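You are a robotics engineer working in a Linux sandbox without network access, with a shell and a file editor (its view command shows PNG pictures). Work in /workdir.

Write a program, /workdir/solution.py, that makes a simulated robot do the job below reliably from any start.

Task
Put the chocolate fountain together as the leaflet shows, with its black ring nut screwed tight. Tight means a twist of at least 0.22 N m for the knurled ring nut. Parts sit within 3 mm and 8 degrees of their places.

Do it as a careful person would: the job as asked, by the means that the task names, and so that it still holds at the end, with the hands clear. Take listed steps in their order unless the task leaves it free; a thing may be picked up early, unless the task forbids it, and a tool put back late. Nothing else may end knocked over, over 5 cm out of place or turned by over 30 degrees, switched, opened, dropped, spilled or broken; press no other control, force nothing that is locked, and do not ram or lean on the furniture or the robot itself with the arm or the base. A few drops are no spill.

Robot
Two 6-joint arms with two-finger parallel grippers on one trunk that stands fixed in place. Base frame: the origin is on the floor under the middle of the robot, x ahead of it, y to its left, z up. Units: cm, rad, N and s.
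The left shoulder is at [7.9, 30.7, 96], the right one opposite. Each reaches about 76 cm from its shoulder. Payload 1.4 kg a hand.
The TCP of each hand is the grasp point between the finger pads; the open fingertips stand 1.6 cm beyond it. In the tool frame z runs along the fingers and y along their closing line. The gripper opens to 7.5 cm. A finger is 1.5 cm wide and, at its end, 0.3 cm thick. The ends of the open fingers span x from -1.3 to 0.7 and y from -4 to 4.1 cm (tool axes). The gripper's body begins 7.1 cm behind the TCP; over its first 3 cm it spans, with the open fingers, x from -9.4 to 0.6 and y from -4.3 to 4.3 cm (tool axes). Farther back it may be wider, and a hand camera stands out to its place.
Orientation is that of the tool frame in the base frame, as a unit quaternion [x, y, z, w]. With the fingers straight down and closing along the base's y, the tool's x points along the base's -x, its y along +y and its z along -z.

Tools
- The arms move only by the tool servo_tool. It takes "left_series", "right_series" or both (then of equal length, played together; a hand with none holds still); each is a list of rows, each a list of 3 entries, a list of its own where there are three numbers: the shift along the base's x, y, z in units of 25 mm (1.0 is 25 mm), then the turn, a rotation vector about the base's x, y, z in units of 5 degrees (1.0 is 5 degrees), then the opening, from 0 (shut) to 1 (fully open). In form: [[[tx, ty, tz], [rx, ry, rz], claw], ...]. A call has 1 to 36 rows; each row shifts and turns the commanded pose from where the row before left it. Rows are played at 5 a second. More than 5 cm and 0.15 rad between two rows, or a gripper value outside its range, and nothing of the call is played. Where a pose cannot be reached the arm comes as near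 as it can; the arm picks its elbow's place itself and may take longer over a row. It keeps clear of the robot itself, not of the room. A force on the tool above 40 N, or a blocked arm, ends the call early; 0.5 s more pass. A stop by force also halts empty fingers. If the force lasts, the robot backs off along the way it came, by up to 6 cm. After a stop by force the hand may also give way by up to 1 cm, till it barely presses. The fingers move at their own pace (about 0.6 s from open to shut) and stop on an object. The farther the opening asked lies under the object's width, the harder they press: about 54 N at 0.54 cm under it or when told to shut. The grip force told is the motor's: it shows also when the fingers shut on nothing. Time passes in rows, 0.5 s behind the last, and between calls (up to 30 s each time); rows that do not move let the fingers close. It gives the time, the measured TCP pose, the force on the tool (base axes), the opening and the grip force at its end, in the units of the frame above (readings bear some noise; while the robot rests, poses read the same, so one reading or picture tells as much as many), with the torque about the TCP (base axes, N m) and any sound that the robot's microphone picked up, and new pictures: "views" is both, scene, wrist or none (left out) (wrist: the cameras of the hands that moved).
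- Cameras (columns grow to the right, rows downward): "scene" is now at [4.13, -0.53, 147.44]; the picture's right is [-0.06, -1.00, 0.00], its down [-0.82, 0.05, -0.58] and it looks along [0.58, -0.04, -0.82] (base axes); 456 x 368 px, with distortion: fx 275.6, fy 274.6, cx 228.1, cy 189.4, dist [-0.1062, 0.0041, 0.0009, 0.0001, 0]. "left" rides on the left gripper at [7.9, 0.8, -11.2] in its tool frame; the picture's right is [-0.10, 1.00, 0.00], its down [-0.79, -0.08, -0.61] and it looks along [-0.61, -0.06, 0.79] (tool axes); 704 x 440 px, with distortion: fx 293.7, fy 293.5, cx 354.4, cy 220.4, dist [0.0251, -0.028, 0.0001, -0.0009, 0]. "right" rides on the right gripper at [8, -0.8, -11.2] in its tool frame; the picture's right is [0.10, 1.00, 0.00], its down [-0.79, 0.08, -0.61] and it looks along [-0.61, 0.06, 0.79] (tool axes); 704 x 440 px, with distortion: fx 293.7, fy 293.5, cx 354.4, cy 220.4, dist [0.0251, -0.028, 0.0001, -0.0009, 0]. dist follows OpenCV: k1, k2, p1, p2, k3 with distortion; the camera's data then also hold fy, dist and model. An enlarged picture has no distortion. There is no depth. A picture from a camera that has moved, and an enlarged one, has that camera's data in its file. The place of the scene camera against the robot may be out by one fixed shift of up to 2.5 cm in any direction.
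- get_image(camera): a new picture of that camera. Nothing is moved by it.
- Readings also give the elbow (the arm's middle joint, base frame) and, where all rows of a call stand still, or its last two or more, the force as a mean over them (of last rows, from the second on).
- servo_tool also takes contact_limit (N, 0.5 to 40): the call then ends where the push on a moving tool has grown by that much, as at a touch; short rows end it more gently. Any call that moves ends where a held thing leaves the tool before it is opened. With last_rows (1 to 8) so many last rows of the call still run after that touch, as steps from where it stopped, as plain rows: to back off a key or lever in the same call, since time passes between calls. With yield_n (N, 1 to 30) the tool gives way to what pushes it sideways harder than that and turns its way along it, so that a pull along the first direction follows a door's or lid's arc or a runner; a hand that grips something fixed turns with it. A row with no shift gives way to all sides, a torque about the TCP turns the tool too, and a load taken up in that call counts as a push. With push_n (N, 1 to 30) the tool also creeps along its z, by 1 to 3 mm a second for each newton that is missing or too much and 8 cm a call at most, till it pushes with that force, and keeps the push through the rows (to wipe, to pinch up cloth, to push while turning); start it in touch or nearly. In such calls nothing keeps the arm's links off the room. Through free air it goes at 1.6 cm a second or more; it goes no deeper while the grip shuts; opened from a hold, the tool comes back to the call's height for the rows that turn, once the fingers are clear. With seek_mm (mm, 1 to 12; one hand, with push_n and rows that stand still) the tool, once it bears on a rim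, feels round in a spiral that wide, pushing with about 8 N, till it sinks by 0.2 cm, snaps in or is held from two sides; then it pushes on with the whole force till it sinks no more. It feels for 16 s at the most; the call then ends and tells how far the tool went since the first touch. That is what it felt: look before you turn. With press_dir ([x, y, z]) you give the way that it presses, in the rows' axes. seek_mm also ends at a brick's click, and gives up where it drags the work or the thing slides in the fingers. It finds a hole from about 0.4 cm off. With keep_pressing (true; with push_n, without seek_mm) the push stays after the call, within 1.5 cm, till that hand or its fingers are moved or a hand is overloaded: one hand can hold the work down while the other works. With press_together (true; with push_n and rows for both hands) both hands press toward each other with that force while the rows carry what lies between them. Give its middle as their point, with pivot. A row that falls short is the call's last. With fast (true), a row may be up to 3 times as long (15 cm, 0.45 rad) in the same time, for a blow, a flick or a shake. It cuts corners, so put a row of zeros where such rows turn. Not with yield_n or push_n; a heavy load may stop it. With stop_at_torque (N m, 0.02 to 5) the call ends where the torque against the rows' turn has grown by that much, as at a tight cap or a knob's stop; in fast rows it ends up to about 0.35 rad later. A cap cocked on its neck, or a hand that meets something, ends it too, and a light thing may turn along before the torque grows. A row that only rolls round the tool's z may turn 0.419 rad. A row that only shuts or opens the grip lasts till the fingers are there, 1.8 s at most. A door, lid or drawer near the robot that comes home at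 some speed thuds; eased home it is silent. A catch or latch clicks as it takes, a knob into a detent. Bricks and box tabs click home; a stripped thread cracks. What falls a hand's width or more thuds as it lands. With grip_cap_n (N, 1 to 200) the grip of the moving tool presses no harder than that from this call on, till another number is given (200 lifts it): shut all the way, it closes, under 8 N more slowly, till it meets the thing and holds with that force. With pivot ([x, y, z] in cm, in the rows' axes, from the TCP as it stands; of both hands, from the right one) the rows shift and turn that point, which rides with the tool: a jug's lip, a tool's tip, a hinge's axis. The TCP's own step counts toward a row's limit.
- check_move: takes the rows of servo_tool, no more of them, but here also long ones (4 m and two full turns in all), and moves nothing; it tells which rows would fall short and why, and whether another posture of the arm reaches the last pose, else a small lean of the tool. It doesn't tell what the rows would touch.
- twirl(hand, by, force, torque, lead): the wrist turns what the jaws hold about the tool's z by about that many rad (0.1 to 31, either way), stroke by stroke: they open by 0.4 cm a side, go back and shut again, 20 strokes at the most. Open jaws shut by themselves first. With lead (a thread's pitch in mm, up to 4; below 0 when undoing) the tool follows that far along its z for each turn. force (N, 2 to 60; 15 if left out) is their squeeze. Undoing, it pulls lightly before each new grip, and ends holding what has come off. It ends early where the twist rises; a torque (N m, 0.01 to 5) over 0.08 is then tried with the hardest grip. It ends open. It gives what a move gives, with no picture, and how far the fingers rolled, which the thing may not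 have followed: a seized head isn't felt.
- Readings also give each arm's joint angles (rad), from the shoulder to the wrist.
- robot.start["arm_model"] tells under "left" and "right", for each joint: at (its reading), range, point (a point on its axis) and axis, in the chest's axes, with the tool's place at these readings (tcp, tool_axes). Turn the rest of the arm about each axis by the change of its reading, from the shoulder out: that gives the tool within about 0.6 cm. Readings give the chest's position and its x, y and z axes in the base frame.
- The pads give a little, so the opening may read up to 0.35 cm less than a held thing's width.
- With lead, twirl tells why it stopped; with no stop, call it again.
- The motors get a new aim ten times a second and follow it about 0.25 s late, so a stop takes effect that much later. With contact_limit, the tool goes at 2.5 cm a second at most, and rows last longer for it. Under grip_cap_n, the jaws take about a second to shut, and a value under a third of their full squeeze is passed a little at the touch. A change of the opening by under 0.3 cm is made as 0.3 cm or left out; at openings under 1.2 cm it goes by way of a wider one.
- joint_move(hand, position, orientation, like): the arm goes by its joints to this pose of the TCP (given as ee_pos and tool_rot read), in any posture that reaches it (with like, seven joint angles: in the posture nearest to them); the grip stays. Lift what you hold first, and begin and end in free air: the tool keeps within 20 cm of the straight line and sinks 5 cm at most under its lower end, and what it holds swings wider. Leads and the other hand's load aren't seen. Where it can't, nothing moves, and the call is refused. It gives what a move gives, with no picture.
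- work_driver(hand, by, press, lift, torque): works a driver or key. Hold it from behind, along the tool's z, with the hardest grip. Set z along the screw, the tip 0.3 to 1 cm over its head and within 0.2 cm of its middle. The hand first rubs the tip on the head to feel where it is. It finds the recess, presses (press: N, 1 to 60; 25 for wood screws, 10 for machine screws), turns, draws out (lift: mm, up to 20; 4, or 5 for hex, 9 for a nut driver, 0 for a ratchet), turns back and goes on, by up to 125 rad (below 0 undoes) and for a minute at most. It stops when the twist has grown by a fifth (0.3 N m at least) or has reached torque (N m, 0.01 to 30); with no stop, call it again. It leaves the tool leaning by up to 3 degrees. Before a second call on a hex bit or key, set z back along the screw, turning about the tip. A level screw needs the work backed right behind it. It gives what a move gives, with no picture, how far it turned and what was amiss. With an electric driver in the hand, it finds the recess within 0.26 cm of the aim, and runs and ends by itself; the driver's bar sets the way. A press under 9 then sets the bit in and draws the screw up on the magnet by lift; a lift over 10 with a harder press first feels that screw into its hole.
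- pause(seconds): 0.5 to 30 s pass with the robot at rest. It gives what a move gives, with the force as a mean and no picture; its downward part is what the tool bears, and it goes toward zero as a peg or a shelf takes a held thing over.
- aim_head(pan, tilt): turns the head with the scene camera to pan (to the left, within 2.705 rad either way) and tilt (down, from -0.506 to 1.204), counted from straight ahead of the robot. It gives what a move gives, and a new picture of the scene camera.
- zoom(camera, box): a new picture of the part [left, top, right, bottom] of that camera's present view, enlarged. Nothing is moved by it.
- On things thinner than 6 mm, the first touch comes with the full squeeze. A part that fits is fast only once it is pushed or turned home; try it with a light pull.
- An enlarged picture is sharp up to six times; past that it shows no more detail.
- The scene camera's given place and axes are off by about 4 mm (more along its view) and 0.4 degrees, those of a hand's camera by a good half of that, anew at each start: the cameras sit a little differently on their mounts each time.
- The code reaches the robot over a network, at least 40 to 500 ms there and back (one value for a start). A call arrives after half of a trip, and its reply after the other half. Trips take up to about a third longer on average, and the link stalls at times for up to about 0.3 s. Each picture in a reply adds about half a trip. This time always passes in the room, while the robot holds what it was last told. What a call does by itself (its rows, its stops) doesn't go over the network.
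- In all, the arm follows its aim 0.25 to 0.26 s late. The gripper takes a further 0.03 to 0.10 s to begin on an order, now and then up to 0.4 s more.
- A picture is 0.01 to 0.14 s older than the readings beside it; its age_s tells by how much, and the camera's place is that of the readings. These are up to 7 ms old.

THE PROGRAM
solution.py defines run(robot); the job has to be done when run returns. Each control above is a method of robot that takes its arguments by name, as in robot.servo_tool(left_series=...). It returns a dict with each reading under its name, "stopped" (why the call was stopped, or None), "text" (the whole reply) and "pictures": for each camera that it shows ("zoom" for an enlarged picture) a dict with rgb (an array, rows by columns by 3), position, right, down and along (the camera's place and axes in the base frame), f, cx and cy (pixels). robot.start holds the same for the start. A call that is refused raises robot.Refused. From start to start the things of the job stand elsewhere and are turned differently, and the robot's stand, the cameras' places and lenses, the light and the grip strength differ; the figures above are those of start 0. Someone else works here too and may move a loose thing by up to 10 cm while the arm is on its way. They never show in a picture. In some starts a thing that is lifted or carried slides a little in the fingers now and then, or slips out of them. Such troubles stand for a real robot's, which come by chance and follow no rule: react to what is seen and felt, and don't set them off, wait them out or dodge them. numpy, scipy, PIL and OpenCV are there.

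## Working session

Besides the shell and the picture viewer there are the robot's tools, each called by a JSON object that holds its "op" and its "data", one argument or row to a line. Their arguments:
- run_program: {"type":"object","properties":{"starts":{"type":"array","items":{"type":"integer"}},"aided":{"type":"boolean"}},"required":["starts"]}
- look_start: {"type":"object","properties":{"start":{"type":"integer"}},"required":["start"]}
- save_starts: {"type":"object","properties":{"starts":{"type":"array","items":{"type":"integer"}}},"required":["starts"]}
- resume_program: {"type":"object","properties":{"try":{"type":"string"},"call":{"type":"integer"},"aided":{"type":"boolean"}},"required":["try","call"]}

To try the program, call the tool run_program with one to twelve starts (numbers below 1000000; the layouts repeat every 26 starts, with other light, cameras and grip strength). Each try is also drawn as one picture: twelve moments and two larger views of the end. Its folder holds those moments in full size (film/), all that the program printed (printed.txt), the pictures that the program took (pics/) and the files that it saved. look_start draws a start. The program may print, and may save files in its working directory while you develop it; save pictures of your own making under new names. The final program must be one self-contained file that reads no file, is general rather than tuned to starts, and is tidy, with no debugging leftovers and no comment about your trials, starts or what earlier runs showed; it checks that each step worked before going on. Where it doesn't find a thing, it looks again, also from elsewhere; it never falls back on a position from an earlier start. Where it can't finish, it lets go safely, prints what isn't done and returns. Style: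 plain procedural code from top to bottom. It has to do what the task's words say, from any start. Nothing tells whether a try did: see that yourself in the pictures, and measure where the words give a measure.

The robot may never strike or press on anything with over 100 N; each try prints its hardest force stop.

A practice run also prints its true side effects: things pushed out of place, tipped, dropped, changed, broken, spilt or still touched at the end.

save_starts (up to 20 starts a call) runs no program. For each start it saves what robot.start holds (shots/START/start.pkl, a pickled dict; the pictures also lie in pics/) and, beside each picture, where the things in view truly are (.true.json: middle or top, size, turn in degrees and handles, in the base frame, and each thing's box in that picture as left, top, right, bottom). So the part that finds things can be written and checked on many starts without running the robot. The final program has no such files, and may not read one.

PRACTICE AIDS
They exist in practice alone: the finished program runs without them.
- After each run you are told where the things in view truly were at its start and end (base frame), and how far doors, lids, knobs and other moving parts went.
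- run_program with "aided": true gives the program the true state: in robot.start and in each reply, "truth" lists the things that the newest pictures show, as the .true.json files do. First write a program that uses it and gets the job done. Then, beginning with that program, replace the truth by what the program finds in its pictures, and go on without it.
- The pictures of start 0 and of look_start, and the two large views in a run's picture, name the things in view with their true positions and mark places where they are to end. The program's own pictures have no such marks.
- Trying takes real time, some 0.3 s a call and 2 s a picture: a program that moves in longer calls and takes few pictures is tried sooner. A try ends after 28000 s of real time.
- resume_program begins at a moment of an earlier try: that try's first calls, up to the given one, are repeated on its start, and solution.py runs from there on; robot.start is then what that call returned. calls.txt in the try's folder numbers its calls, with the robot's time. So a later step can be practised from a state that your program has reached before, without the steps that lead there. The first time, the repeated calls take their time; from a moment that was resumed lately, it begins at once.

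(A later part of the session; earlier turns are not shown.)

```bash
cd /workdir; cat src/b_arm.py src/c_vision.py
```

```text
# ---------------------------------------------------------------- the arms

UPPER_ARM, FOREARM, WRIST, HAND, TCP_OFFSET = 26.4, 25.22, 7.4, 16.64, 4.39
WRIST_LIMITS = np.array([1.536, 1.536, 2.059])
PAD = np.array([-0.1, 0.0, 0.6])


def shoulder(hand):
    return np.array([6.0, 30.0 * SIDE[hand], 96.0])


def arm_chain(hand, q):
    """The places of the joints and the pose of the tool. q: bearing, shoulder, elbow, wrist pitch, yaw and roll."""
    out, across = ring(q[0]), ring(q[0] + np.pi / 2)
    pitch = q[1] + q[2] + 0.2404 + q[3]
    slopes = np.array([np.pi / 2, q[1], q[1] + q[2], pitch, pitch + np.pi / 2])[:, None]
    ways = np.sin(slopes) * out + np.cos(slopes) * UP
    places = shoulder(hand) + np.cumsum(ways[:4] * [[2], [UPPER_ARM], [FOREARM], [WRIST]], 0)
    z = np.cos(q[4]) * ways[3] + np.sin(q[4]) * across
    x = turn(q[5] * z) @ ways[4]
    return places, (places[3] + HAND * z + TCP_OFFSET * x, np.column_stack([x, np.cross(z, x), z]))


def arm_joints(hand, tool):
    """Joint angles for a tool pose, and how much farther the arm could stretch."""
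    x, z = tool[1][:, 0], tool[1][:, 2]
    wrist = tool[0] - HAND * z - TCP_OFFSET * x - shoulder(hand)
    bearing = np.arctan2(wrist[1], wrist[0])
    out, across = ring(bearing), ring(bearing + np.pi / 2)
    pitch = np.arctan2(z @ out, z[2]) % (2 * np.pi)
    r, h = wrist @ out - 2 - WRIST * np.sin(pitch), wrist[2] - WRIST * np.cos(pitch)
    elbow = np.arccos(np.clip((r * r + h * h - UPPER_ARM ** 2 - FOREARM ** 2) / (2 * UPPER_ARM * FOREARM), -1, 1))
    lift = np.arctan2(r, h) - np.arctan2(FOREARM * np.sin(elbow), UPPER_ARM + FOREARM * np.cos(elbow))
    level = np.cos(pitch) * out - np.sin(pitch) * UP
    q = np.array([bearing, lift, elbow, pitch - lift - elbow - 0.2404, np.arcsin(np.clip(z @ across, -1, 1)),
                  np.arctan2(x @ np.cross(z, level), x @ level)])
    return q, UPPER_ARM + FOREARM - np.hypot(r, h)


def tool_axes(heading, tilt):
    """Fingers that lean from straight down toward the heading, closing on a level line."""
    return turn(heading * UP) @ turn([0, -tilt, 0]) @ np.diag([-1.0, 1, -1])


def heading_of(axes):
    return np.arctan2(-axes[0, 1], axes[1, 1])


def box(xs, ys, zs):
    return np.array([[[(x, y, z) for x in xs] for y in ys] for z in zs], float)


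def hand_blocks(width):
    """The hand as eight-cornered blocks in the tool's frame: fingers, their rack, palm, wrist, motor and camera."""
    y = width / 2
    finger = np.array([[[(0, y, 1.6), (0.7, y, 1.6)], [(0, y + 0.3, 1.6), (0.7, y + 0.3, 1.6)]],
                       [[(-5.2, y, -6), (0.6, y, -7)], [(-2.5, y + 2.5, -7), (0.6, y + 2.5, -7)]]])
    return np.array([finger, finger * (1, -1, 1), box((-5.2, 0.6), (-4.6, 4.6), (-7.5, -6.3)),
                     box((-9.4, 0.6), (-4.6, 4.6), (-11, -7.1)), box((-7.6, -1.2), (-3.2, 3.2), (-20, -11)),
                     box((-15, -4.4), (-3.2, 3.2), (-20, -13.3)), box((0.6, 6.5), (-1.5, 1.5), (-13.2, -10.5)),
                     box((6.4, 9.6), (-2.4, 2.4), (-13.6, -10.2))])


def hand_points(width):
    share = np.linspace([1, 0], [0, 1], 5)
    return np.einsum("ai,bj,ck,nijkd->nabcd", share, share[::2], share, hand_blocks(width)).reshape(-1, 3)

# ---------------------------------------------------------------- edges of the parts

def face_normals(profile):
    step = np.roll(profile, -1, 0) - profile
    return unit(np.c_[step[:, 1], -step[:, 0]])


def hidden(name, points, eye):
    """Which points the part hides from the eye (all in the part's frame)."""
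    profile = PROFILE[name][:, :2]
    normal, side, ray = face_normals(profile), np.roll(profile, -1, 0) - profile, eye - points
    nr, nz, level = normal[:, :1], normal[:, 1:], (normal * profile).sum(1)[:, None]
    u, w = level - nz * points[:, 2], -nz * ray[:, 2]
    a = nr ** 2 * (ray[:, :2] ** 2).sum(1) - w * w + 1e-12
    b = nr ** 2 * (points[:, :2] * ray[:, :2]).sum(1) - u * w
    c = nr ** 2 * (points[:, :2] ** 2).sum(1) - u * u
    root = np.sqrt(np.maximum(b * b - a * c, 0))
    t = np.stack([(-b - root) / a, (-b + root) / a])
    r = np.hypot(points[:, 0] + t * ray[:, 0], points[:, 1] + t * ray[:, 1])
    z = points[:, 2] + t * ray[:, 2]
    share = ((r - profile[:, :1]) * side[:, :1] + (z - profile[:, 1:]) * side[:, 1:]) / (side ** 2).sum(1)[:, None]
    return ((t > 1e-4) & (t < 1) & (share >= 0) & (share <= 1) & (np.abs(nr * r + nz * z - level) < 2e-3)).any((0, 1))


def flight_radius(z):
    return np.interp(z, [FLIGHT["taper"], FLIGHT["end"]], [RADIUS["auger"], 0.5]) * (z > FLIGHT["start"] - 0.2)


def behind_flight(points, eye):
    """Which points the auger's screw flight hides."""
    q = points + np.linspace(0.25, 4.5, 18)[:, None, None] * unit(eye - points)
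    phase = (q[..., 2] - FLIGHT["start"]) / FLIGHT["pitch"] - np.unwrap(np.arctan2(q[..., 1], q[..., 0]), axis=0) / (2 * np.pi)
    inside = np.hypot(q[..., 0], q[..., 1]) < flight_radius(q[..., 2])
    return ((np.diff(np.floor(phase), axis=0) != 0) & inside[1:]).any(0)


def edges(name, eye, step):
    """Points and tangents on the edges that the eye sees, in the part's frame."""
    profile = PROFILE[name]
    normal = face_normals(profile)
    reach, bearing = np.hypot(eye[0], eye[1]), np.arctan2(eye[1], eye[0])
    found = []
    for i, (r, z, sharp) in enumerate(profile):
        if sharp:
            e = ring(np.linspace(0, 2 * np.pi, int(np.clip(2 * np.pi * r / step, 12, 150)), endpoint=False))
            m = unit(normal[i] + normal[i - 1])
            found.append((r * e + z * UP, np.cross(UP, e), m[0] * e + m[1] * UP))
        dr, dz = profile[(i + 1) % len(profile), :2] - (r, z)
        nr, nz = normal[i]
        count = int(min(np.hypot(dr, dz) / step, 80))
        if nr > 0.05 and count and name != "nut" and abs(nr * r + nz * (z - eye[2])) < nr * reach:
            s = (np.arange(count)[:, None] + 0.5) / count
            for e in ring(bearing + np.array([-1, 1]) * np.arccos((nr * r + nz * (z - eye[2])) / (nr * reach))):
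                found.append(((r + s * dr) * e + (z + s * dz) * UP, 0 * s + unit(dr * e + dz * UP), 0 * s + nr * e + nz * UP))
    if name == "auger":
        z = np.arange(FLIGHT["start"], 13.2, max(step, 0.2) / 3.5)
        e = ring(2 * np.pi * (z - FLIGHT["start"]) / FLIGHT["pitch"])
        rim = flight_radius(z)[:, None] * e + z[:, None] * UP
        tangent = unit(np.gradient(rim, axis=0))
        for face in (-1, 1):
            seen = (((eye - rim) * e).sum(1) > 0) | (face * (eye - rim)[:, 2] > 0)
            found.append(((rim + face * FLIGHT["thick"] / 2 * UP)[seen], tangent[seen], e[seen]))
    points, tangents, normals = (np.concatenate(column) for column in zip(*found))
    seen = ~hidden(name, points + 0.02 * normals, eye)
    if name == "auger":
        seen &= ~behind_flight(points, eye)
    points, tangents = points[seen], tangents[seen]
    if name == "nut":
        phase = LOBES * np.arctan2(points[:, 1:2], points[:, :1])
        radial = points * (1, 1, 0)
        points = points + LOBE_DEPTH * np.cos(phase) * radial
        tangents = unit(tangents - LOBE_DEPTH * LOBES * np.sin(phase) * unit(radial))
    return points, tangents


# ---------------------------------------------------------------- finding a part in a picture

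def make_view(picture):
    axes = Rotation.from_matrix(np.column_stack([picture["right"], picture["down"], picture["along"]])).as_matrix()
    image = cv2.GaussianBlur(16 * np.sqrt(picture["rgb"].astype(np.float32) + 8), (0, 0), 0.8)
    return dict(pose=(np.array(picture["position"], float), axes), image=image, mask=np.zeros(image.shape[:2], np.uint8),
                rgb=picture["rgb"],  #dbg
                focal=np.array([picture["f"], picture.get("fy", picture["f"])]), flow={},
                centre=np.array([picture["cx"], picture["cy"]]), dist=np.array(picture.get("dist", np.zeros(5))))


def project(view, points, pose=None):
    local = inward(pose or view["pose"], points)
    depth = np.maximum(local[..., 2], 0.5)
    x, y = local[..., 0] / depth, local[..., 1] / depth
    k1, k2, p1, p2 = view["dist"][:4]
    if k1:
        r2 = np.minimum(x * x + y * y, 2.2)
        gain = 1 + k1 * r2 + k2 * r2 * r2
        x, y = x * gain + 2 * p1 * x * y + p2 * (r2 + 2 * x * x), y * gain + p1 * (r2 + 2 * y * y) + 2 * p2 * x * y
    return np.stack([x, y], -1) * view["focal"] + view["centre"]


def visible_edges(name, pose, view, others, spacing):
    """Edge points that show past the others (posed in the part's frame): their places, pixels and normals."""
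    eye = inward(pose, view["pose"][0])
    points, tangents = edges(name, eye, spacing * np.linalg.norm(eye - HEIGHT[name] / 2 * UP) / view["focal"][0])
    world = outward(pose, points)
    pixels = project(view, world)
    seen = (pixels > 3).all(1) & (pixels < np.array(view["mask"].shape[::-1]) - 4).all(1)
    seen &= inward(view["pose"], world)[:, 2] > 3
    seen[seen] = view["mask"][pixels[seen, 1].astype(int), pixels[seen, 0].astype(int)] == 0
    for other, where in others.items():
        seen[seen] = ~hidden(other, inward(where, points[seen]), inward(where, eye))
    along = unit(project(view, world[seen] + 0.01 * tangents[seen] @ pose[1].T) - pixels[seen])
    return points[seen], pixels[seen], np.c_[-along[:, 1], along[:, 0]]


def edge_flow(view, shrink):
    """Edge directions as doubled angles, so that they add up whichever side is the brighter."""
    if shrink not in view["flow"]:
        gx, gy = cv2.Sobel(view["image"], -1, 1, 0) / 8, cv2.Sobel(view["image"], -1, 0, 1) / 8
        flow = np.dstack([(gx * gx - gy * gy).mean(2), 2 * (gx * gy).mean(2)]) / ((gx * gx + gy * gy).mean(2) + 9)[..., None]
        flow[view["mask"] > 0] = 0
        view["flow"][shrink] = cv2.GaussianBlur(flow, (0, 0), 0.6 * shrink)[::shrink, ::shrink]
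    return view["flow"][shrink]


def slide(name, pose, view, others, reach, shrink):
    """The best shift of the part across the picture, up to reach, and its score."""
    points, pixels, normals = visible_edges(name, pose, view, others, 3 + 1.5 * shrink)
    if len(points) < 12:
        return -1.0, pose
    depth = inward(view["pose"], outward(pose, points.mean(0)))[2]
    pad = int(min(np.ceil(reach * view["focal"][0] / depth / shrink), 150))
    cells = np.round(pixels / shrink).astype(int)
    low, high = cells.min(0), cells.max(0) + 1
    stencil = np.zeros((high[1] - low[1], high[0] - low[0], 2), np.float32)
    np.add.at(stencil, (cells[:, 1] - low[1], cells[:, 0] - low[0]),
              np.c_[normals[:, 0] ** 2 - normals[:, 1] ** 2, 2 * normals[:, 0] * normals[:, 1]])
    flow = cv2.copyMakeBorder(edge_flow(view, shrink), pad, pad + 2, pad, pad + 2, cv2.BORDER_CONSTANT)
    score = cv2.matchTemplate(flow[low[1]:high[1] + 2 * pad, low[0]:high[0] + 2 * pad], stencil, cv2.TM_CCORR)
    best = np.array(np.unravel_index(score.argmax(), score.shape))[::-1] - pad
    return score.max() / (len(points) + 10), shifted(pose, view["pose"][1][:, :2] @ (best * shrink * depth / view["focal"]))


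def cross_edges(view, pixels, normals, reach):
    """Offsets and strengths of the picture's edges along each normal."""
    steps = np.arange(-reach - 1.5, reach + 1.6, 0.5)
    lines = pixels[:, None] + steps[:, None] * normals[:, None]
    along = np.c_[-normals[:, 1], normals[:, 0]][:, None]
    colour = sum(cv2.remap(view["image"], (lines + k * along).astype(np.float32), None, cv2.INTER_CUBIC,
                           borderMode=cv2.BORDER_REPLICATE) for k in (-1.5, 0, 1.5)) / 3
    slope = np.linalg.norm(colour[:, 2:] - colour[:, :-2], axis=2) / np.sqrt(3)
    a, b, c = slope[:, :-2], slope[:, 1:-1], slope[:, 2:]
    peak = (b > a) & (b >= c)
    return steps[2:-2] + 0.25 * peak * (a - c) / np.minimum(a - 2 * b + c, -1e-6), peak * b * b / (b * b + 9)


def refine(name, pose, view, others, guess, spread, reaches=(6, 4, 3, 2, 2)):
    """Draw the part's edges onto those of the picture, held lightly to a guess with the covariance spread."""
    prior = np.linalg.inv(spread)
    for reach in reaches:
        points, pixels, normals = visible_edges(name, pose, view, others, 5)
        if len(points) < 12:
            return dict(pose=guess, score=0.0, count=0)
        offset, strength = cross_edges(view, pixels, normals, reach + 1)
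        pull = np.stack([((project(view, outward(pose, points + 0.01 * e)) - pixels) * normals).sum(1) / 0.01
                         for e in np.eye(3)], 1)
        jacobian = np.c_[pull, np.cross(points, pull)]
        twist, back, rows = np.zeros(6), twist_to(pose, guess), np.arange(len(points))
        for width in np.geomspace(reach / 2, reach / 4, 5):
            weight = strength / (1 + ((offset - (jacobian @ twist)[:, None]) / width) ** 2) ** 2
            chosen = weight.argmax(1)
            weight, target = weight[rows, chosen], offset[rows, chosen]
            weighted = jacobian.T * weight / (2 * width) ** 2
            twist = np.linalg.solve(weighted @ jacobian + prior, weighted @ target + prior @ back)
        pose = nudge(pose, twist)
    error = np.linalg.inv(weighted @ jacobian + np.diag([1e-2] * 3 + [1.0] * 3))
    return dict(pose=pose, score=weight.sum() / (len(points) + 10), count=len(points), middle=points.mean(0),
                size=np.linalg.norm(pixels.std(0)), error=error, rest=error @ weighted @ (target - jacobian @ twist))


def ladder(limit, step):
    count = int(np.ceil(limit / step - 0.5))
    return np.arange(-count, count + 1) * step


def locate(name, pose, view, others, spread):
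    """Search for a part round a guessed pose, as far as the covariance spread suggests."""
    middle = on_axis(pose, HEIGHT[name] / 2)
    distance = np.linalg.norm(middle - view["pose"][0])
    sight = (middle - view["pose"][0]) / distance
    lever = pose[1] @ np.c_[np.eye(3), np.cross(np.eye(3), HEIGHT[name] / 2 * UP).T]
    wander = lever @ spread @ lever.T
    depth = 2.5 * np.sqrt(sight @ wander @ sight)
    reach = 0.1 + 2.5 * np.sqrt(np.trace(wander) - sight @ wander @ sight)
    lean, spin = 2.5 * np.sqrt(max(spread[3, 3], spread[4, 4])), 2.5 * np.sqrt(spread[5, 5])
    size = max(RADIUS[name], HEIGHT[name] / 2) * view["focal"][0] / distance
    shrink = int(np.clip(size * min(max(lean, 0.5 * depth / distance), 0.2) / 4, 2, 8))
    grain = shrink / size
    spins = {"auger": ladder(min(spin, 2.8), 0.7), "nut": ladder(min(spin, 0.2), 0.17)}.get(name, [0.0])
    tilts = [(x, y, 0) for x in ladder(lean, 3 * grain) for y in ladder(lean, 3 * grain) if np.hypot(x, y) < lean + 1.5 * grain]
    trials = []
    for rotation in [pose[1] @ turn(tilt) @ turn(roll * UP) for tilt in tilts for roll in spins]:
        for far in ladder(depth, 2 * grain * distance):
            trial = middle + far * sight - HEIGHT[name] / 2 * rotation[:, 2], rotation
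            trials.append(slide(name, trial, view, others, reach, shrink))
    trials.sort(key=lambda trial: -trial[0])
    starts = [pose] + [trial for _, trial in trials[:4]]
    best = max((refine(name, start, view, others, pose, 4 * spread) for start in starts), key=lambda match: match["score"])
    return refine(name, best["pose"], view, others, pose, 4 * spread, (4, 3, 2, 2))
```

```bash
cd /workdir; cat src/d_state.py src/e_motion.py
```

```text
# ---------------------------------------------------------------- what is known of arms and parts

# One Kalman filter holds six joint offsets and a shift for each arm, and a nudge for each part.
SLOT = {hand: slice(9 * i, 9 * i + 9) for i, hand in enumerate(HANDS)}
SLOT |= {name: slice(18 + 6 * i, 24 + 6 * i) for i, name in enumerate(PROFILE)}
ARM_ERROR = np.array([0.03] * 6 + [1.5] * 3)
ARM_DRIFT = np.array([0.003] * 6 + [0.05] * 3)


def new_job(robot):
    size = SLOT["crown"].stop
    job = SimpleNamespace(robot=robot, x=np.zeros(size), cov=np.zeros((size, size)), anchor={}, parent={},
                          read={}, joints={}, width={}, claw={hand: 1.0 for hand in HANDS}, lens={}, table=None)
    take_readings(job, robot.start)
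    job.seen_at = dict(job.joints)
    for camera, picture in robot.start["pictures"].items():
        view = make_view(picture)
        mount = compose(invert(job.read[camera]), view["pose"]) if camera in HANDS else view["pose"]
        job.lens[camera] = view | dict(pose=mount)
    for hand in HANDS:
        job.cov[SLOT[hand], SLOT[hand]] = np.diag(ARM_ERROR ** 2)
    return job


def take_readings(job, reply):
    job.reply = reply
    for hand in HANDS:
        job.read[hand] = np.array(reply[hand + "_ee_pos"]), Rotation.from_quat(reply[hand + "_tool_rot"]).as_matrix()
        job.joints[hand], job.width[hand] = arm_joints(hand, job.read[hand])[0], reply[hand + "_grip_width"]


def put(job, name, parent, pose, spread):
    """Start afresh with a part: its pose on its parent (a hand, the base or None) and the covariance of that."""
    job.anchor[name], job.parent[name] = pose, parent
    job.x[SLOT[name]] = job.cov[SLOT[name]] = job.cov[:, SLOT[name]] = 0
    job.cov[SLOT[name], SLOT[name]] = spread


def local_pose(job, name, x=None):
    return nudge(job.anchor[name], (job.x if x is None else x)[SLOT[name]])


def pose_of(job, name, x=None):
    """The true pose of a tool or a part."""
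    x = job.x if x is None else x
    if name in HANDS:
        return shifted(arm_chain(name, job.joints[name] + x[SLOT[name]][:6])[1], x[SLOT[name]][6:])
    if job.parent[name] is None:
        return local_pose(job, name, x)
    return compose(pose_of(job, job.parent[name], x), local_pose(job, name, x))


def eye_of(job, camera, x=None):
    mount = job.lens[camera]["pose"]
    return compose(pose_of(job, camera, x), mount) if camera in HANDS else mount


def read_joints(job, hand, tool):
    """The joint readings at which the tool truly has this pose, and their slack (rad, or tenths of the cm left to reach)."""
    error = job.x[SLOT[hand]]
    q, spare = arm_joints(hand, shifted(tool, -error[6:]))
    q -= error[:6]
    wrist = (WRIST_LIMITS - np.abs(q[3:])).min() * np.cos(q[4])
    return q, min(spare / 10, (q[2] - 0.2) / 2, 2.7 - q[2], q[1] + 1.0, wrist)


def held_by(job, hand):
    return next((name for name, parent in job.parent.items() if parent == hand), None)


def sensitivity(job, camera, name):
    """How the part's pose before the camera changes with the filter's state."""
    def relative(x):
        return compose(invert(eye_of(job, camera, x)), pose_of(job, name, x))

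    jacobian, now = np.zeros((6, len(job.x))), relative(job.x)
    for key in {camera, name, job.parent[name]} & set(SLOT):
        for i in range(SLOT[key].start, SLOT[key].stop):
            jacobian[:, i] = twist_to(now, relative(job.x + 1e-4 * (np.arange(len(job.x)) == i))) / 1e-4
    return jacobian


def spread_of(job, camera, name):
    jacobian = sensitivity(job, camera, name)
    return jacobian @ job.cov @ jacobian.T + doubt(0.02, 0.02, 0.003, 0.003)


def sighting(match, eye, name):
    """The pose before the camera that a match gives, and its covariance with the errors that all its edges share."""
    sight = match["middle"] - inward(match["pose"], eye[0])
    error = match["error"] + doubt(0.015, 0.015, 0.004, 0.02, match["middle"][2])
    error[:3, :3] += np.outer(sight, sight) * (0.002 ** 2 + (0.25 / match["size"]) ** 2)
    if name == "auger":
        screw = np.r_[0, 0, FLIGHT["pitch"] / (2 * np.pi), 0, 0, 1]
        error += np.outer(screw, screw) * 0.2 ** 2
    return compose(invert(eye), nudge(match["pose"], match["rest"])), error


def absorb(job, camera, name, seen, error):
    """Update the filter with a sighting, unless it lies too far from what is known."""
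    before = job.x.copy()
    for _ in range(3):
        jacobian = sensitivity(job, camera, name)
        surprise = twist_to(pose_of(job, name), compose(eye_of(job, camera), seen)) + jacobian @ (job.x - before)
        weight = np.linalg.inv(jacobian @ job.cov @ jacobian.T + error)
        gain = job.cov @ jacobian.T @ weight
        job.x = before + gain @ surprise
    job.odd = np.sqrt(surprise @ weight @ surprise)  #dbg
    if surprise @ weight @ surprise > 6 ** 2:
        job.x = before
        return False
    job.cov -= gain @ jacobian @ job.cov
    job.cov = (job.cov + job.cov.T) / 2
    return True


# ---------------------------------------------------------------- looking

def outline(name, pose):
    """Points round the rims of a part."""
    circle = ring(np.linspace(0, 2 * np.pi, 16, endpoint=False))
    corners = [(RADIUS[name], 2), (RADIUS[name], 12), (1, 0), (0.5, HEIGHT[name])] if name == "auger" else PROFILE[name]
    return outward(pose, np.concatenate([corner[0] * circle + corner[1] * UP for corner in corners]))


def mask_arms(job, camera, view):
    cube = box((-1, 1), (-1, 1), (-1, 1)).reshape(-1, 3)
    for hand in HANDS:
        tool, blocks = pose_of(job, hand), hand_blocks(job.width[hand]).reshape(-1, 8, 3)
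        shapes = [outward(tool, block[:, None] + 0.25 * cube) for block in blocks[:3 if camera == hand else None]]
        if camera != hand:
            error = job.x[SLOT[hand]]
            places = arm_chain(hand, job.joints[hand] + error[:6])[0] + error[6:]
            shapes += [places[i:i + 2, None] + 3.2 * cube for i in range(3)]
        for points in (shape.reshape(-1, 3) for shape in shapes):
            if inward(view["pose"], points)[:, 2].min() > (0 if camera == hand else 2):
                pixels = np.clip(project(view | dict(dist=np.zeros(5)) if camera == hand else view, points), -2e4, 2e4)
                cv2.fillConvexPoly(view["mask"], cv2.convexHull(pixels.astype(np.int32)), 1)


def enlarge(job, camera, corner, size):
    """An enlarged view of a part of the picture, with the arms masked out."""
    reply = job.robot.zoom(camera=camera, box=[int(round(v)) for v in np.r_[corner, corner + size]])
    view = make_view(reply["pictures"]["zoom"]) | dict(pose=eye_of(job, camera))
    mask_arms(job, camera, view)
    return view


def snapshot(job, camera, points):
    """An enlarged view of these points; None if they lie outside the picture."""
    lens, eye = job.lens[camera], eye_of(job, camera)
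    full = np.array(lens["mask"].shape[::-1])
    pixels = project(lens, points[inward(eye, points)[:, 2] > 2], eye)
    if not ((pixels > 0) & (pixels < full)).all(1).any():
        return None
    low, high = np.maximum(pixels.min(0), 0), np.minimum(pixels.max(0), full)
    size = full * np.clip(((high - low) / full).max(), 1 / 6 if camera == "scene" else 0.4, 1)
    return enlarge(job, camera, np.clip((low + high - size) / 2, 0, full - size), size)


def neighbours(job, name, eye):
    """The parts that may stand between the eye and this one, posed in its frame."""
    def cone(part):
        ray = on_axis(pose_of(job, part), HEIGHT[part] / 2) - eye
        return unit(ray), np.arctan2(np.hypot(RADIUS[part], HEIGHT[part] / 2), 0.8 * np.linalg.norm(ray))

    back, (sight, width) = invert(pose_of(job, name)), cone(name)
    return {other: compose(back, pose_of(job, other)) for other in job.anchor
            if other != name and angle(sight, cone(other)[0]) < width + cone(other)[1]}


def look(job, camera, names, framed=None, least=0.33):
    """Take a picture of the framed parts and learn from it where the named ones are. Gives those that were found."""
    for hand in HANDS:
        # The farther an arm is from where it was last seen, the less its known errors hold.
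        moved = np.linalg.norm(job.joints[hand] - job.seen_at[hand])
        job.cov[SLOT[hand], SLOT[hand]] += np.diag(ARM_DRIFT ** 2) * min(moved, 1.5)
    job.seen_at = dict(job.joints)
    points = []
    for name in framed or names:
        margin = 0.5 + 2 * np.sqrt(np.diag(spread_of(job, camera, name))[:3].max())
        points += [outline(name, pose_of(job, name)) + margin * way for way in np.r_[np.eye(3), -np.eye(3)]]
    view = snapshot(job, camera, np.concatenate(points))
    found = []
    for name in names if view else []:
        view["pose"] = eye_of(job, camera)
        others = neighbours(job, name, view["pose"][0])
        match = locate(name, pose_of(job, name), view, others, spread_of(job, camera, name))
        job.odd, job.was = 0, pose_of(job, name)  #dbg
        if match["score"] > least and absorb(job, camera, name, *sighting(match, view["pose"], name)):
            found.append(name)
        note_match(job, camera, name, view, match, others, name in found)  #dbg
    return found


# ---------------------------------------------------------------- moving

def distance_map(name):
    """Distance to a part's surface over its half cross-section, in cells of 1 mm from 6 cm under it."""
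    free = np.ones((290, 160), np.uint8)
    cv2.fillPoly(free, [np.int32(np.round(10 * (PROFILE[name][:, :2] + (0, 6))))], 0)
    if name == "auger":
        free[80:190, :14] = 0
    if name == "base":
        free[70:100, :84] = 0
    return cv2.distanceTransform(free, cv2.DIST_L2, 5) / 10


DISTANCE = {name: distance_map(name) for name in PROFILE}


def surroundings(job, *left_out):
    return {name: pose_of(job, name) for name in job.anchor if name not in left_out and job.parent[name] not in HANDS}


def clearance(points, obstacles):
    """The least distance of the points from the parts, counted up to 6 cm."""
    least = 6.0
    for name, pose in obstacles.items():
        local = inward(pose, points)
        rows = np.clip(10 * local[:, 2] + 60.5, 0, 289).astype(int)
        columns = np.minimum(10 * np.hypot(local[:, 0], local[:, 1]) + 0.5, 159).astype(int)
        least = min(least, DISTANCE[name][rows, columns].min())
    return least


def body_clearance(job, points):
    """The least distance of the points from the platform that the arms stand on."""
    return np.maximum(points[:, 0] - 17, points[:, 2] - job.table - 18).min()


def play(job, hand, aims, still=2, start=None, **options):
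    """Run the tool through these poses, given as they are read, then let it come to rest."""
    rows, last = [], start or job.read[hand]
    for aim in aims:
        rows.append([list((aim[0] - last[0]) / 2.5), list(np.degrees(turn_vector(aim[1] @ last[1].T)) / 5), job.claw[hand]])
        last = aim
    rows += [[[0, 0, 0], [0, 0, 0], job.claw[hand]]] * still
    for first in range(0, len(rows), 36):
        take_readings(job, job.robot.servo_tool(**{hand + "_series": rows[first:first + 36]}, views="none", **options))
        note_move(job, hand, last, len(rows))  #dbg
        if job.reply["stopped"] and not options:
            raise Trouble(f"the {hand} arm was stopped: {job.reply['stopped']}")
        if "out of reach" in job.reply["text"]:
            raise Trouble(f"the {hand} arm fell short")
        if job.reply["stopped"]:
            return False
    return True


def between(hand, a, b, pace=1.0):
    """Joint angles from a to b in steps that one row can take."""
    tools = [arm_chain(hand, a + share * (b - a))[1] for share in np.linspace(0, 1, 7)]
    steps = np.array([twist_to(*pair) for pair in zip(tools, tools[1:])])
    rows = 6 * max(np.linalg.norm(steps[:, :3], axis=1).max() / 3.2, np.linalg.norm(steps[:, 3:], axis=1).max() / 0.11)
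    return list(np.linspace(a, b, int(np.ceil(rows / pace + 1e-6)) + 1)[1:])


def glide(job, hand, tool, start=None, pace=0.4, **options):
    """Move the tool straight to a true pose; with a start, by the step from there, wherever the tool stands."""
    start = start or pose_of(job, hand)
    twist = twist_to(start, tool)
    count = int(np.ceil(max(np.linalg.norm(twist[:3]) / 3.2, np.linalg.norm(twist[3:]) / 0.11) / pace + 1e-6))
    path = [read_joints(job, hand, nudge(start, twist * i / count)) for i in range(count + 1)]
    if min(slack for _, slack in path[1:]) < 0.01:
        raise Trouble(f"the {hand} arm cannot reach there")
    aims = [arm_chain(hand, q)[1] for q, _ in path]
    return play(job, hand, aims[1:], start=aims[0], **options)


def settle(job, hand, tool, within=0.08):
    """Move to a true pose and take out what the soft joints leave over."""
    for _ in range(4):
        error = twist_to(pose_of(job, hand), tool)
        if np.linalg.norm(error[:3]) < within and np.linalg.norm(error[3:]) < within / 8:
            return
        glide(job, hand, tool)


def set_claw(job, hand, width):
    job.claw[hand] = float(np.clip(width / 7.5, 0, 1))
    play(job, hand, [], 4)


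def way_out(job, hand, tool, height):
    """Joint angles that lift the tool to a height and draw it back from the leaflet behind the base."""
    inwards = unit((shoulder(hand) - tool[0]) * (1, 1, 0))
    rise = max(height - tool[0][2], 0)
    while rise > 0 and read_joints(job, hand, shifted(tool, rise * UP))[1] < 0.05:
        rise -= 1
    path = [shifted(tool, max(rise, 0) * share * UP) for share in (0.5, 1)]
    limit = pose_of(job, "base")[0][0] + 12
    for back in range(0, 30):
        via = shifted(tool, max(height - tool[0][2], 0) * UP + back * inwards)
        if via[0][0] < limit and read_joints(job, hand, via)[1] > 0.05:
            path.append(via)
            break
    return [read_joints(job, hand, pose)[0] for pose in path]


def travel(job, hand, tool):
    """Take the tool to a true pose on the lowest way that keeps it and its load clear of everything."""
    goal, slack = read_joints(job, hand, tool)
    if slack < 0.01:
        raise Trouble(f"the {hand} arm cannot reach there")
    load, error, obstacles = held_by(job, hand), job.x[SLOT[hand]], surroundings(job)
    points = np.concatenate([hand_points(job.width[hand])] + ([outline(load, local_pose(job, load))] if load else []))

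    def room(q):
        world = outward(shifted(arm_chain(hand, q + error[:6])[1], error[6:]), points)
        return min(clearance(world, obstacles), world[:, 2].min() - job.table - 2, body_clearance(job, world))

    start = pose_of(job, hand)
    ends, routes = (room(job.joints[hand]), room(goal)), []
    for height in min(start[0][2], tool[0][2]) + np.arange(0, 40, 4):
        stops = [job.joints[hand]] + way_out(job, hand, start, height) + way_out(job, hand, tool, height)[::-1] + [goal]
        path = [q for a, b in zip(stops, stops[1:]) if np.abs(a - b).max() > 1e-4 for q in between(hand, a, b, 0.8 if load else 1)]
        tools = [arm_chain(hand, q)[1] for q in path or [goal]]
        wanted = [min(4, *(have + 0.4 * np.linalg.norm(aim[0] - end[0]) for have, end in
                           zip(ends, (job.read[hand], tools[-1])))) for aim in tools]
        short = max(want - room(q) for want, q in zip(wanted, path or [goal]))
        routes.append((short, tools))
        if short < 0.5:
            break
    short, tools = min(routes, key=lambda route: route[0])
    note(job, "travel", hand, "height %.0f short %.1f ends %.1f %.1f" % (height, short, *ends))  #dbg
    if short > 2.5:
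        raise Trouble(f"no free way for the {hand} arm")
    play(job, hand, tools)


def park_pose(hand):
    return np.array([16.0, 58.0 * SIDE[hand], 105.0]), tool_axes(1.2 * SIDE[hand], 0.35)


def park(job, hand):
    if np.linalg.norm(pose_of(job, hand)[0] - park_pose(hand)[0]) > 6:
        travel(job, hand, park_pose(hand))


def unfold(job):
    """From the start, swing both arms out of the scene camera's view."""
    for hand in HANDS:
        path = between(hand, job.joints[hand], arm_joints(hand, park_pose(hand))[0])
        play(job, hand, [arm_chain(hand, q)[1] for q in path])
```

```bash
cd /workdir; cat src/f_find.py src/g_plan.py
```

```text
# ---------------------------------------------------------------- searching the table

LEANS = [np.eye(3)] + [turn(0.27 * way) for way in ring(np.arange(6) * np.pi / 3)]
TOLERANT = ("nut", "crown", "large tier", "medium tier", "small tier")


def spots_near(middle, radius):
    """A grid of places within reach of an arm."""
    spots = [middle + (x, y, 0) for x in ladder(radius, 6) for y in ladder(radius, 6) if np.hypot(x, y) < radius + 3]
    return np.array([spot for spot in spots if spot[0] > 17 and min(np.hypot(*(spot - shoulder(hand))[:2]) for hand in HANDS) < 80])


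def survey(job, spots):
    """Enlarged scene views that together show what stands on these spots."""
    lens, views = job.lens["scene"], []
    low, high = project(lens, spots - (7, 0, 0)), project(lens, spots + (4, 0, 16))
    full = np.array(lens["mask"].shape[::-1])
    pixels = np.clip(np.concatenate([low, high, low + 20, low - 20]), 0, full)
    size, first, last = full / 3, pixels.min(0), pixels.max(0)
    counts = np.ceil(np.maximum(last - first - size, 0) / (0.62 * size)).astype(int) + 1
    for x in np.linspace(first[0], last[0] - size[0], counts[0]):
        for y in np.linspace(first[1], last[1] - size[1], counts[1]):
            views.append(enlarge(job, "scene", np.clip((x, y), 0, full - size), size))
    return views


def best_view(views, point):
    return min(views, key=lambda view: np.abs(project(view, point) / view["mask"].shape[::-1] - 0.5).max())


def at_level(name, pose, eye, level):
    """The pose moved along the line of sight till the part's lowest point lies at the level."""
    sight = on_axis(pose, HEIGHT[name] / 2) - eye
    return shifted(pose, sight * (level - outline(name, pose)[:, 2].min()) / sight[2])


def candidates(name, views, spots, turns, keep=5):
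    """The likeliest poses of a part that rests near the spots, best first, each with its score."""
    hits = []
    for spot in spots:
        view = best_view(views, spot + HEIGHT[name] / 2 * UP)
        for rotation in turns:
            guess = at_level(name, (spot, rotation), view["pose"][0], spot[2])
            score, pose = slide(name, guess, view, {}, 3.6, 2 if RADIUS[name] < 4.5 else 3)
            hits.append((score, at_level(name, pose, view["pose"][0], spot[2])))
    picked = []
    for _, pose in sorted(hits, key=lambda hit: -hit[0]):
        if len(picked) < keep and all(np.linalg.norm(pose[0] - other[0]) > 2.5 for other in picked):
            picked.append(pose)
    matches = [locate(name, pose, best_view(views, on_axis(pose, HEIGHT[name] / 2)), {}, vague(name)) for pose in picked]
    return sorted(((match["score"], match["pose"]) for match in matches), key=lambda hit: -hit[0])


def vague(name):
    return doubt(0.5, 0.6, 0.07 if name in TOLERANT else 0.015, 1.2 if name in ("auger", "nut") else 0.003, HEIGHT[name] / 2)


def overlaps(job, name, pose):
    """Whether a part at this pose would stand where another is known to be."""
    sight = unit(on_axis(pose, HEIGHT[name] / 2) - job.lens["scene"]["pose"][0])
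    core = on_axis(pose, HEIGHT[name] / 2) + np.linspace(-2, 2, 5)[:, None] * sight
    return any(np.hypot(*inward(where, core)[:, :2].T).min() < 0.8 * max(RADIUS[name], RADIUS[other])
               and -2 < inward(where, core[2])[2] < HEIGHT[other] + 2 for other, where in surroundings(job, name).items())


def forget(job, name):
    job.anchor.pop(name, None)
    job.parent.pop(name, None)


def search(job, names, spots, views=None):
    """Find loose parts near the spots, the surest first, and confirm each in a close view. Gives those not found."""
    views = views or survey(job, spots)
    for name in names:
        forget(job, name)
    hits = [(score, name, pose) for name in names
            for score, pose in candidates(name, views, spots, LEANS if name in TOLERANT else LEANS[:1])]
    note(job, "hits", *["%s %.2f (%.0f,%.0f)" % (n[:5], s, *p[0][:2]) for s, n, p in hits if s > 0.25])  #dbg
    for score, name, pose in sorted(hits, key=lambda hit: -hit[0]):
        if score > 0.25 and name not in job.anchor and not overlaps(job, name, pose):
            put(job, name, None, pose, vague(name))
            if not look(job, "scene", [name], least=0.38):
                forget(job, name)
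    return [name for name in names if name not in job.anchor]


def find_all(job):
    """Find the base, and with it the height of the table; then the other parts."""
    pan, tilt = job.robot.start["head pan, tilt"]
    for look_left, look_down in ((0, 0), (0.3, 0), (-0.3, 0), (0, -0.25), (0, 0.2)):
        if look_left or look_down:
            aim_head(job, pan + look_left, min(tilt + look_down, 1.2))
        middle = shoulder("left") * (1, 0, 1) + (40, 0, -22)
        views = survey(job, spots_near(middle, 70))
        if "base" not in job.anchor:
            levels = np.concatenate([spots_near(middle + height * UP, 36) for height in ladder(12, 4)])
            if search(job, ["base"], levels, views):
                continue
            job.table = pose_of(job, "base")[0][2]
        middle[2] = job.table + 0.5
        if not search(job, [name for name in PROFILE if name not in job.anchor], spots_near(middle, 70), views):
            return
    raise Trouble("not found: " + ", ".join(name for name in PROFILE if name not in job.anchor))


def aim_head(job, pan, tilt):
    """Turn the head. The scene camera's own errors turn with it, so all that it has seen grows a little less sure."""
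    reply = job.robot.aim_head(pan=pan, tilt=tilt)
    job.lens["scene"] = make_view(reply["pictures"]["scene"])
    shift = np.zeros((len(job.x), 3))
    for hand in HANDS:
        shift[SLOT[hand]][6:] = np.eye(3)
    for name in job.anchor:
        if job.parent[name] is None:
            shift[SLOT[name]][:3] = job.anchor[name][1].T
    job.cov += 0.4 ** 2 * shift @ shift.T
    take_readings(job, reply)


# ---------------------------------------------------------------- choosing a grip

# Height of the fingertips on the part, its width there, and the least, best and greatest tilt of the fingers.
GRIP = {"basin": (2.25, 0.3, (0.2, 0.35, 0.9)), "nut": (0.4, 5.7, (0.0, 0.0, 0.9)), "auger": (13.6, 1.0, (0.3, 0.8, 1.2)),
        "column": (12.0, 3.5, (0.6, 1.0, 1.45)), "large tier": (2.45, 4.35, (0.5, 0.9, 1.0)),
        "medium tier": (2.45, 4.35, (0.4, 0.85, 1.0)), "small tier": (2.45, 4.35, (0.3, 0.8, 1.0)),
        "crown": (1.9, 5.6, (0.2, 0.7, 1.0))}
# Height of each part on the base: in its seat, and where it first meets what it goes onto.
SEAT = {"basin": (6.2, 8.6), "nut": (6.59, 8.6), "auger": (6.2, 8.6), "column": (6.2, 21.9), "large tier": (10.32, 21.5),
        "medium tier": (13.62, 21.5), "small tier": (16.92, 21.5), "crown": (21.12, 22.4)}


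def grip_pose(name, tilt, side):
    """The tool's pose in the frame of the part. The basin is held by its wall, on that side."""
    axes = turn([-0.075 * side, 0, 0]) @ tool_axes(0, tilt)
    return np.array([0, 8.7 * side, GRIP[name][0] + np.cos(tilt) + 0.8 * np.sin(tilt)]) - axes @ PAD, axes


def opening(name):
    return min(GRIP[name][1] + 2.6, 7.5)


def backed(tool, distance):
    return shifted(tool, -distance * tool[1][:, 2])


def raised(pose, height):
    return on_axis(pose, height), pose[1]


def seat_pose(job, name):
    if "tier" in name or name == "crown":
        return raised(pose_of(job, "column"), SEAT[name][0] - SEAT["column"][0])
    return raised(pose_of(job, "base"), SEAT[name][0])


def tool_for(pose, grip, heading):
    """The pose of a tool that points to the heading and, with this grip, has its part at the pose."""
    return compose(upright(pose, heading - heading_of(grip[1])), grip)


def merit(job, hand, name, grip, pose, heading, rise, obstacles):
    """How well the hand can work on a part at the pose and up to rise above it: 2 at best, under 0 if it cannot."""
    tool = tool_for(pose, grip, heading)
    q, slack = read_joints(job, hand, tool)
    if slack > 0.06:
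        slack = min(slack, *(read_joints(job, hand, other)[1] for other in (backed(tool, 4), shifted(tool, rise * UP))))
    if slack < 0.06:
        return slack - 1.06
    shape = hand_points(opening(name))
    points = np.concatenate([outward(tool, shape), outward(backed(tool, 4), shape)])
    lowest = outline(name, pose)[:, 2].min()
    room = min(clearance(points + 0.6 * UP * (inward(tool, points)[:, 2:] > -1), obstacles),
               body_clearance(job, points), 5 * (points[:, 2].min() - lowest) + 0.4,
               outward(tool, shape[shape[:, 2] < -5])[:, 2].min() - job.table - 2.2)
    if room < 0.6:
        return room / 10 - 0.1
    return max(min(slack / 0.35, 1) + min(room / 2, 1) - 0.15 * q[4] ** 2 - 0.05 * q[5] ** 2, 0.01)


def best_heading(job, hand, name, grip, pose, rise, obstacles):
    away = pose[0] - shoulder(hand)
    return max((merit(job, hand, name, grip, pose, heading, rise, obstacles), heading)
               for heading in np.arctan2(away[1], away[0]) + ladder(1.8, 0.2))


def plan_grip(job, name, goal, rise):
    """The best way to take a part so that it can be set down at the goal: merit, hand, grip and heading."""
    obstacles, pose, plans = surroundings(job, name), pose_of(job, name), [(-1.0,)]
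    least, best, most = GRIP[name][2]
    for hand in HANDS:
        for tilt in np.linspace(least, most, 7):
            for side in (1, -1) if name == "basin" else (0,):
                grip = grip_pose(name, tilt, side)
                take, heading = best_heading(job, hand, name, grip, pose, 3, obstacles)
                leave = best_heading(job, hand, name, grip, goal, rise, obstacles)[0] if take > 0 else -1
                if leave > 0:
                    plans.append((min(take, leave) + 0.2 * (take + leave) - 0.6 * abs(tilt - best), hand, grip, heading, (tilt, side, take, leave)))
    return max(plans, key=lambda plan: plan[0])
```

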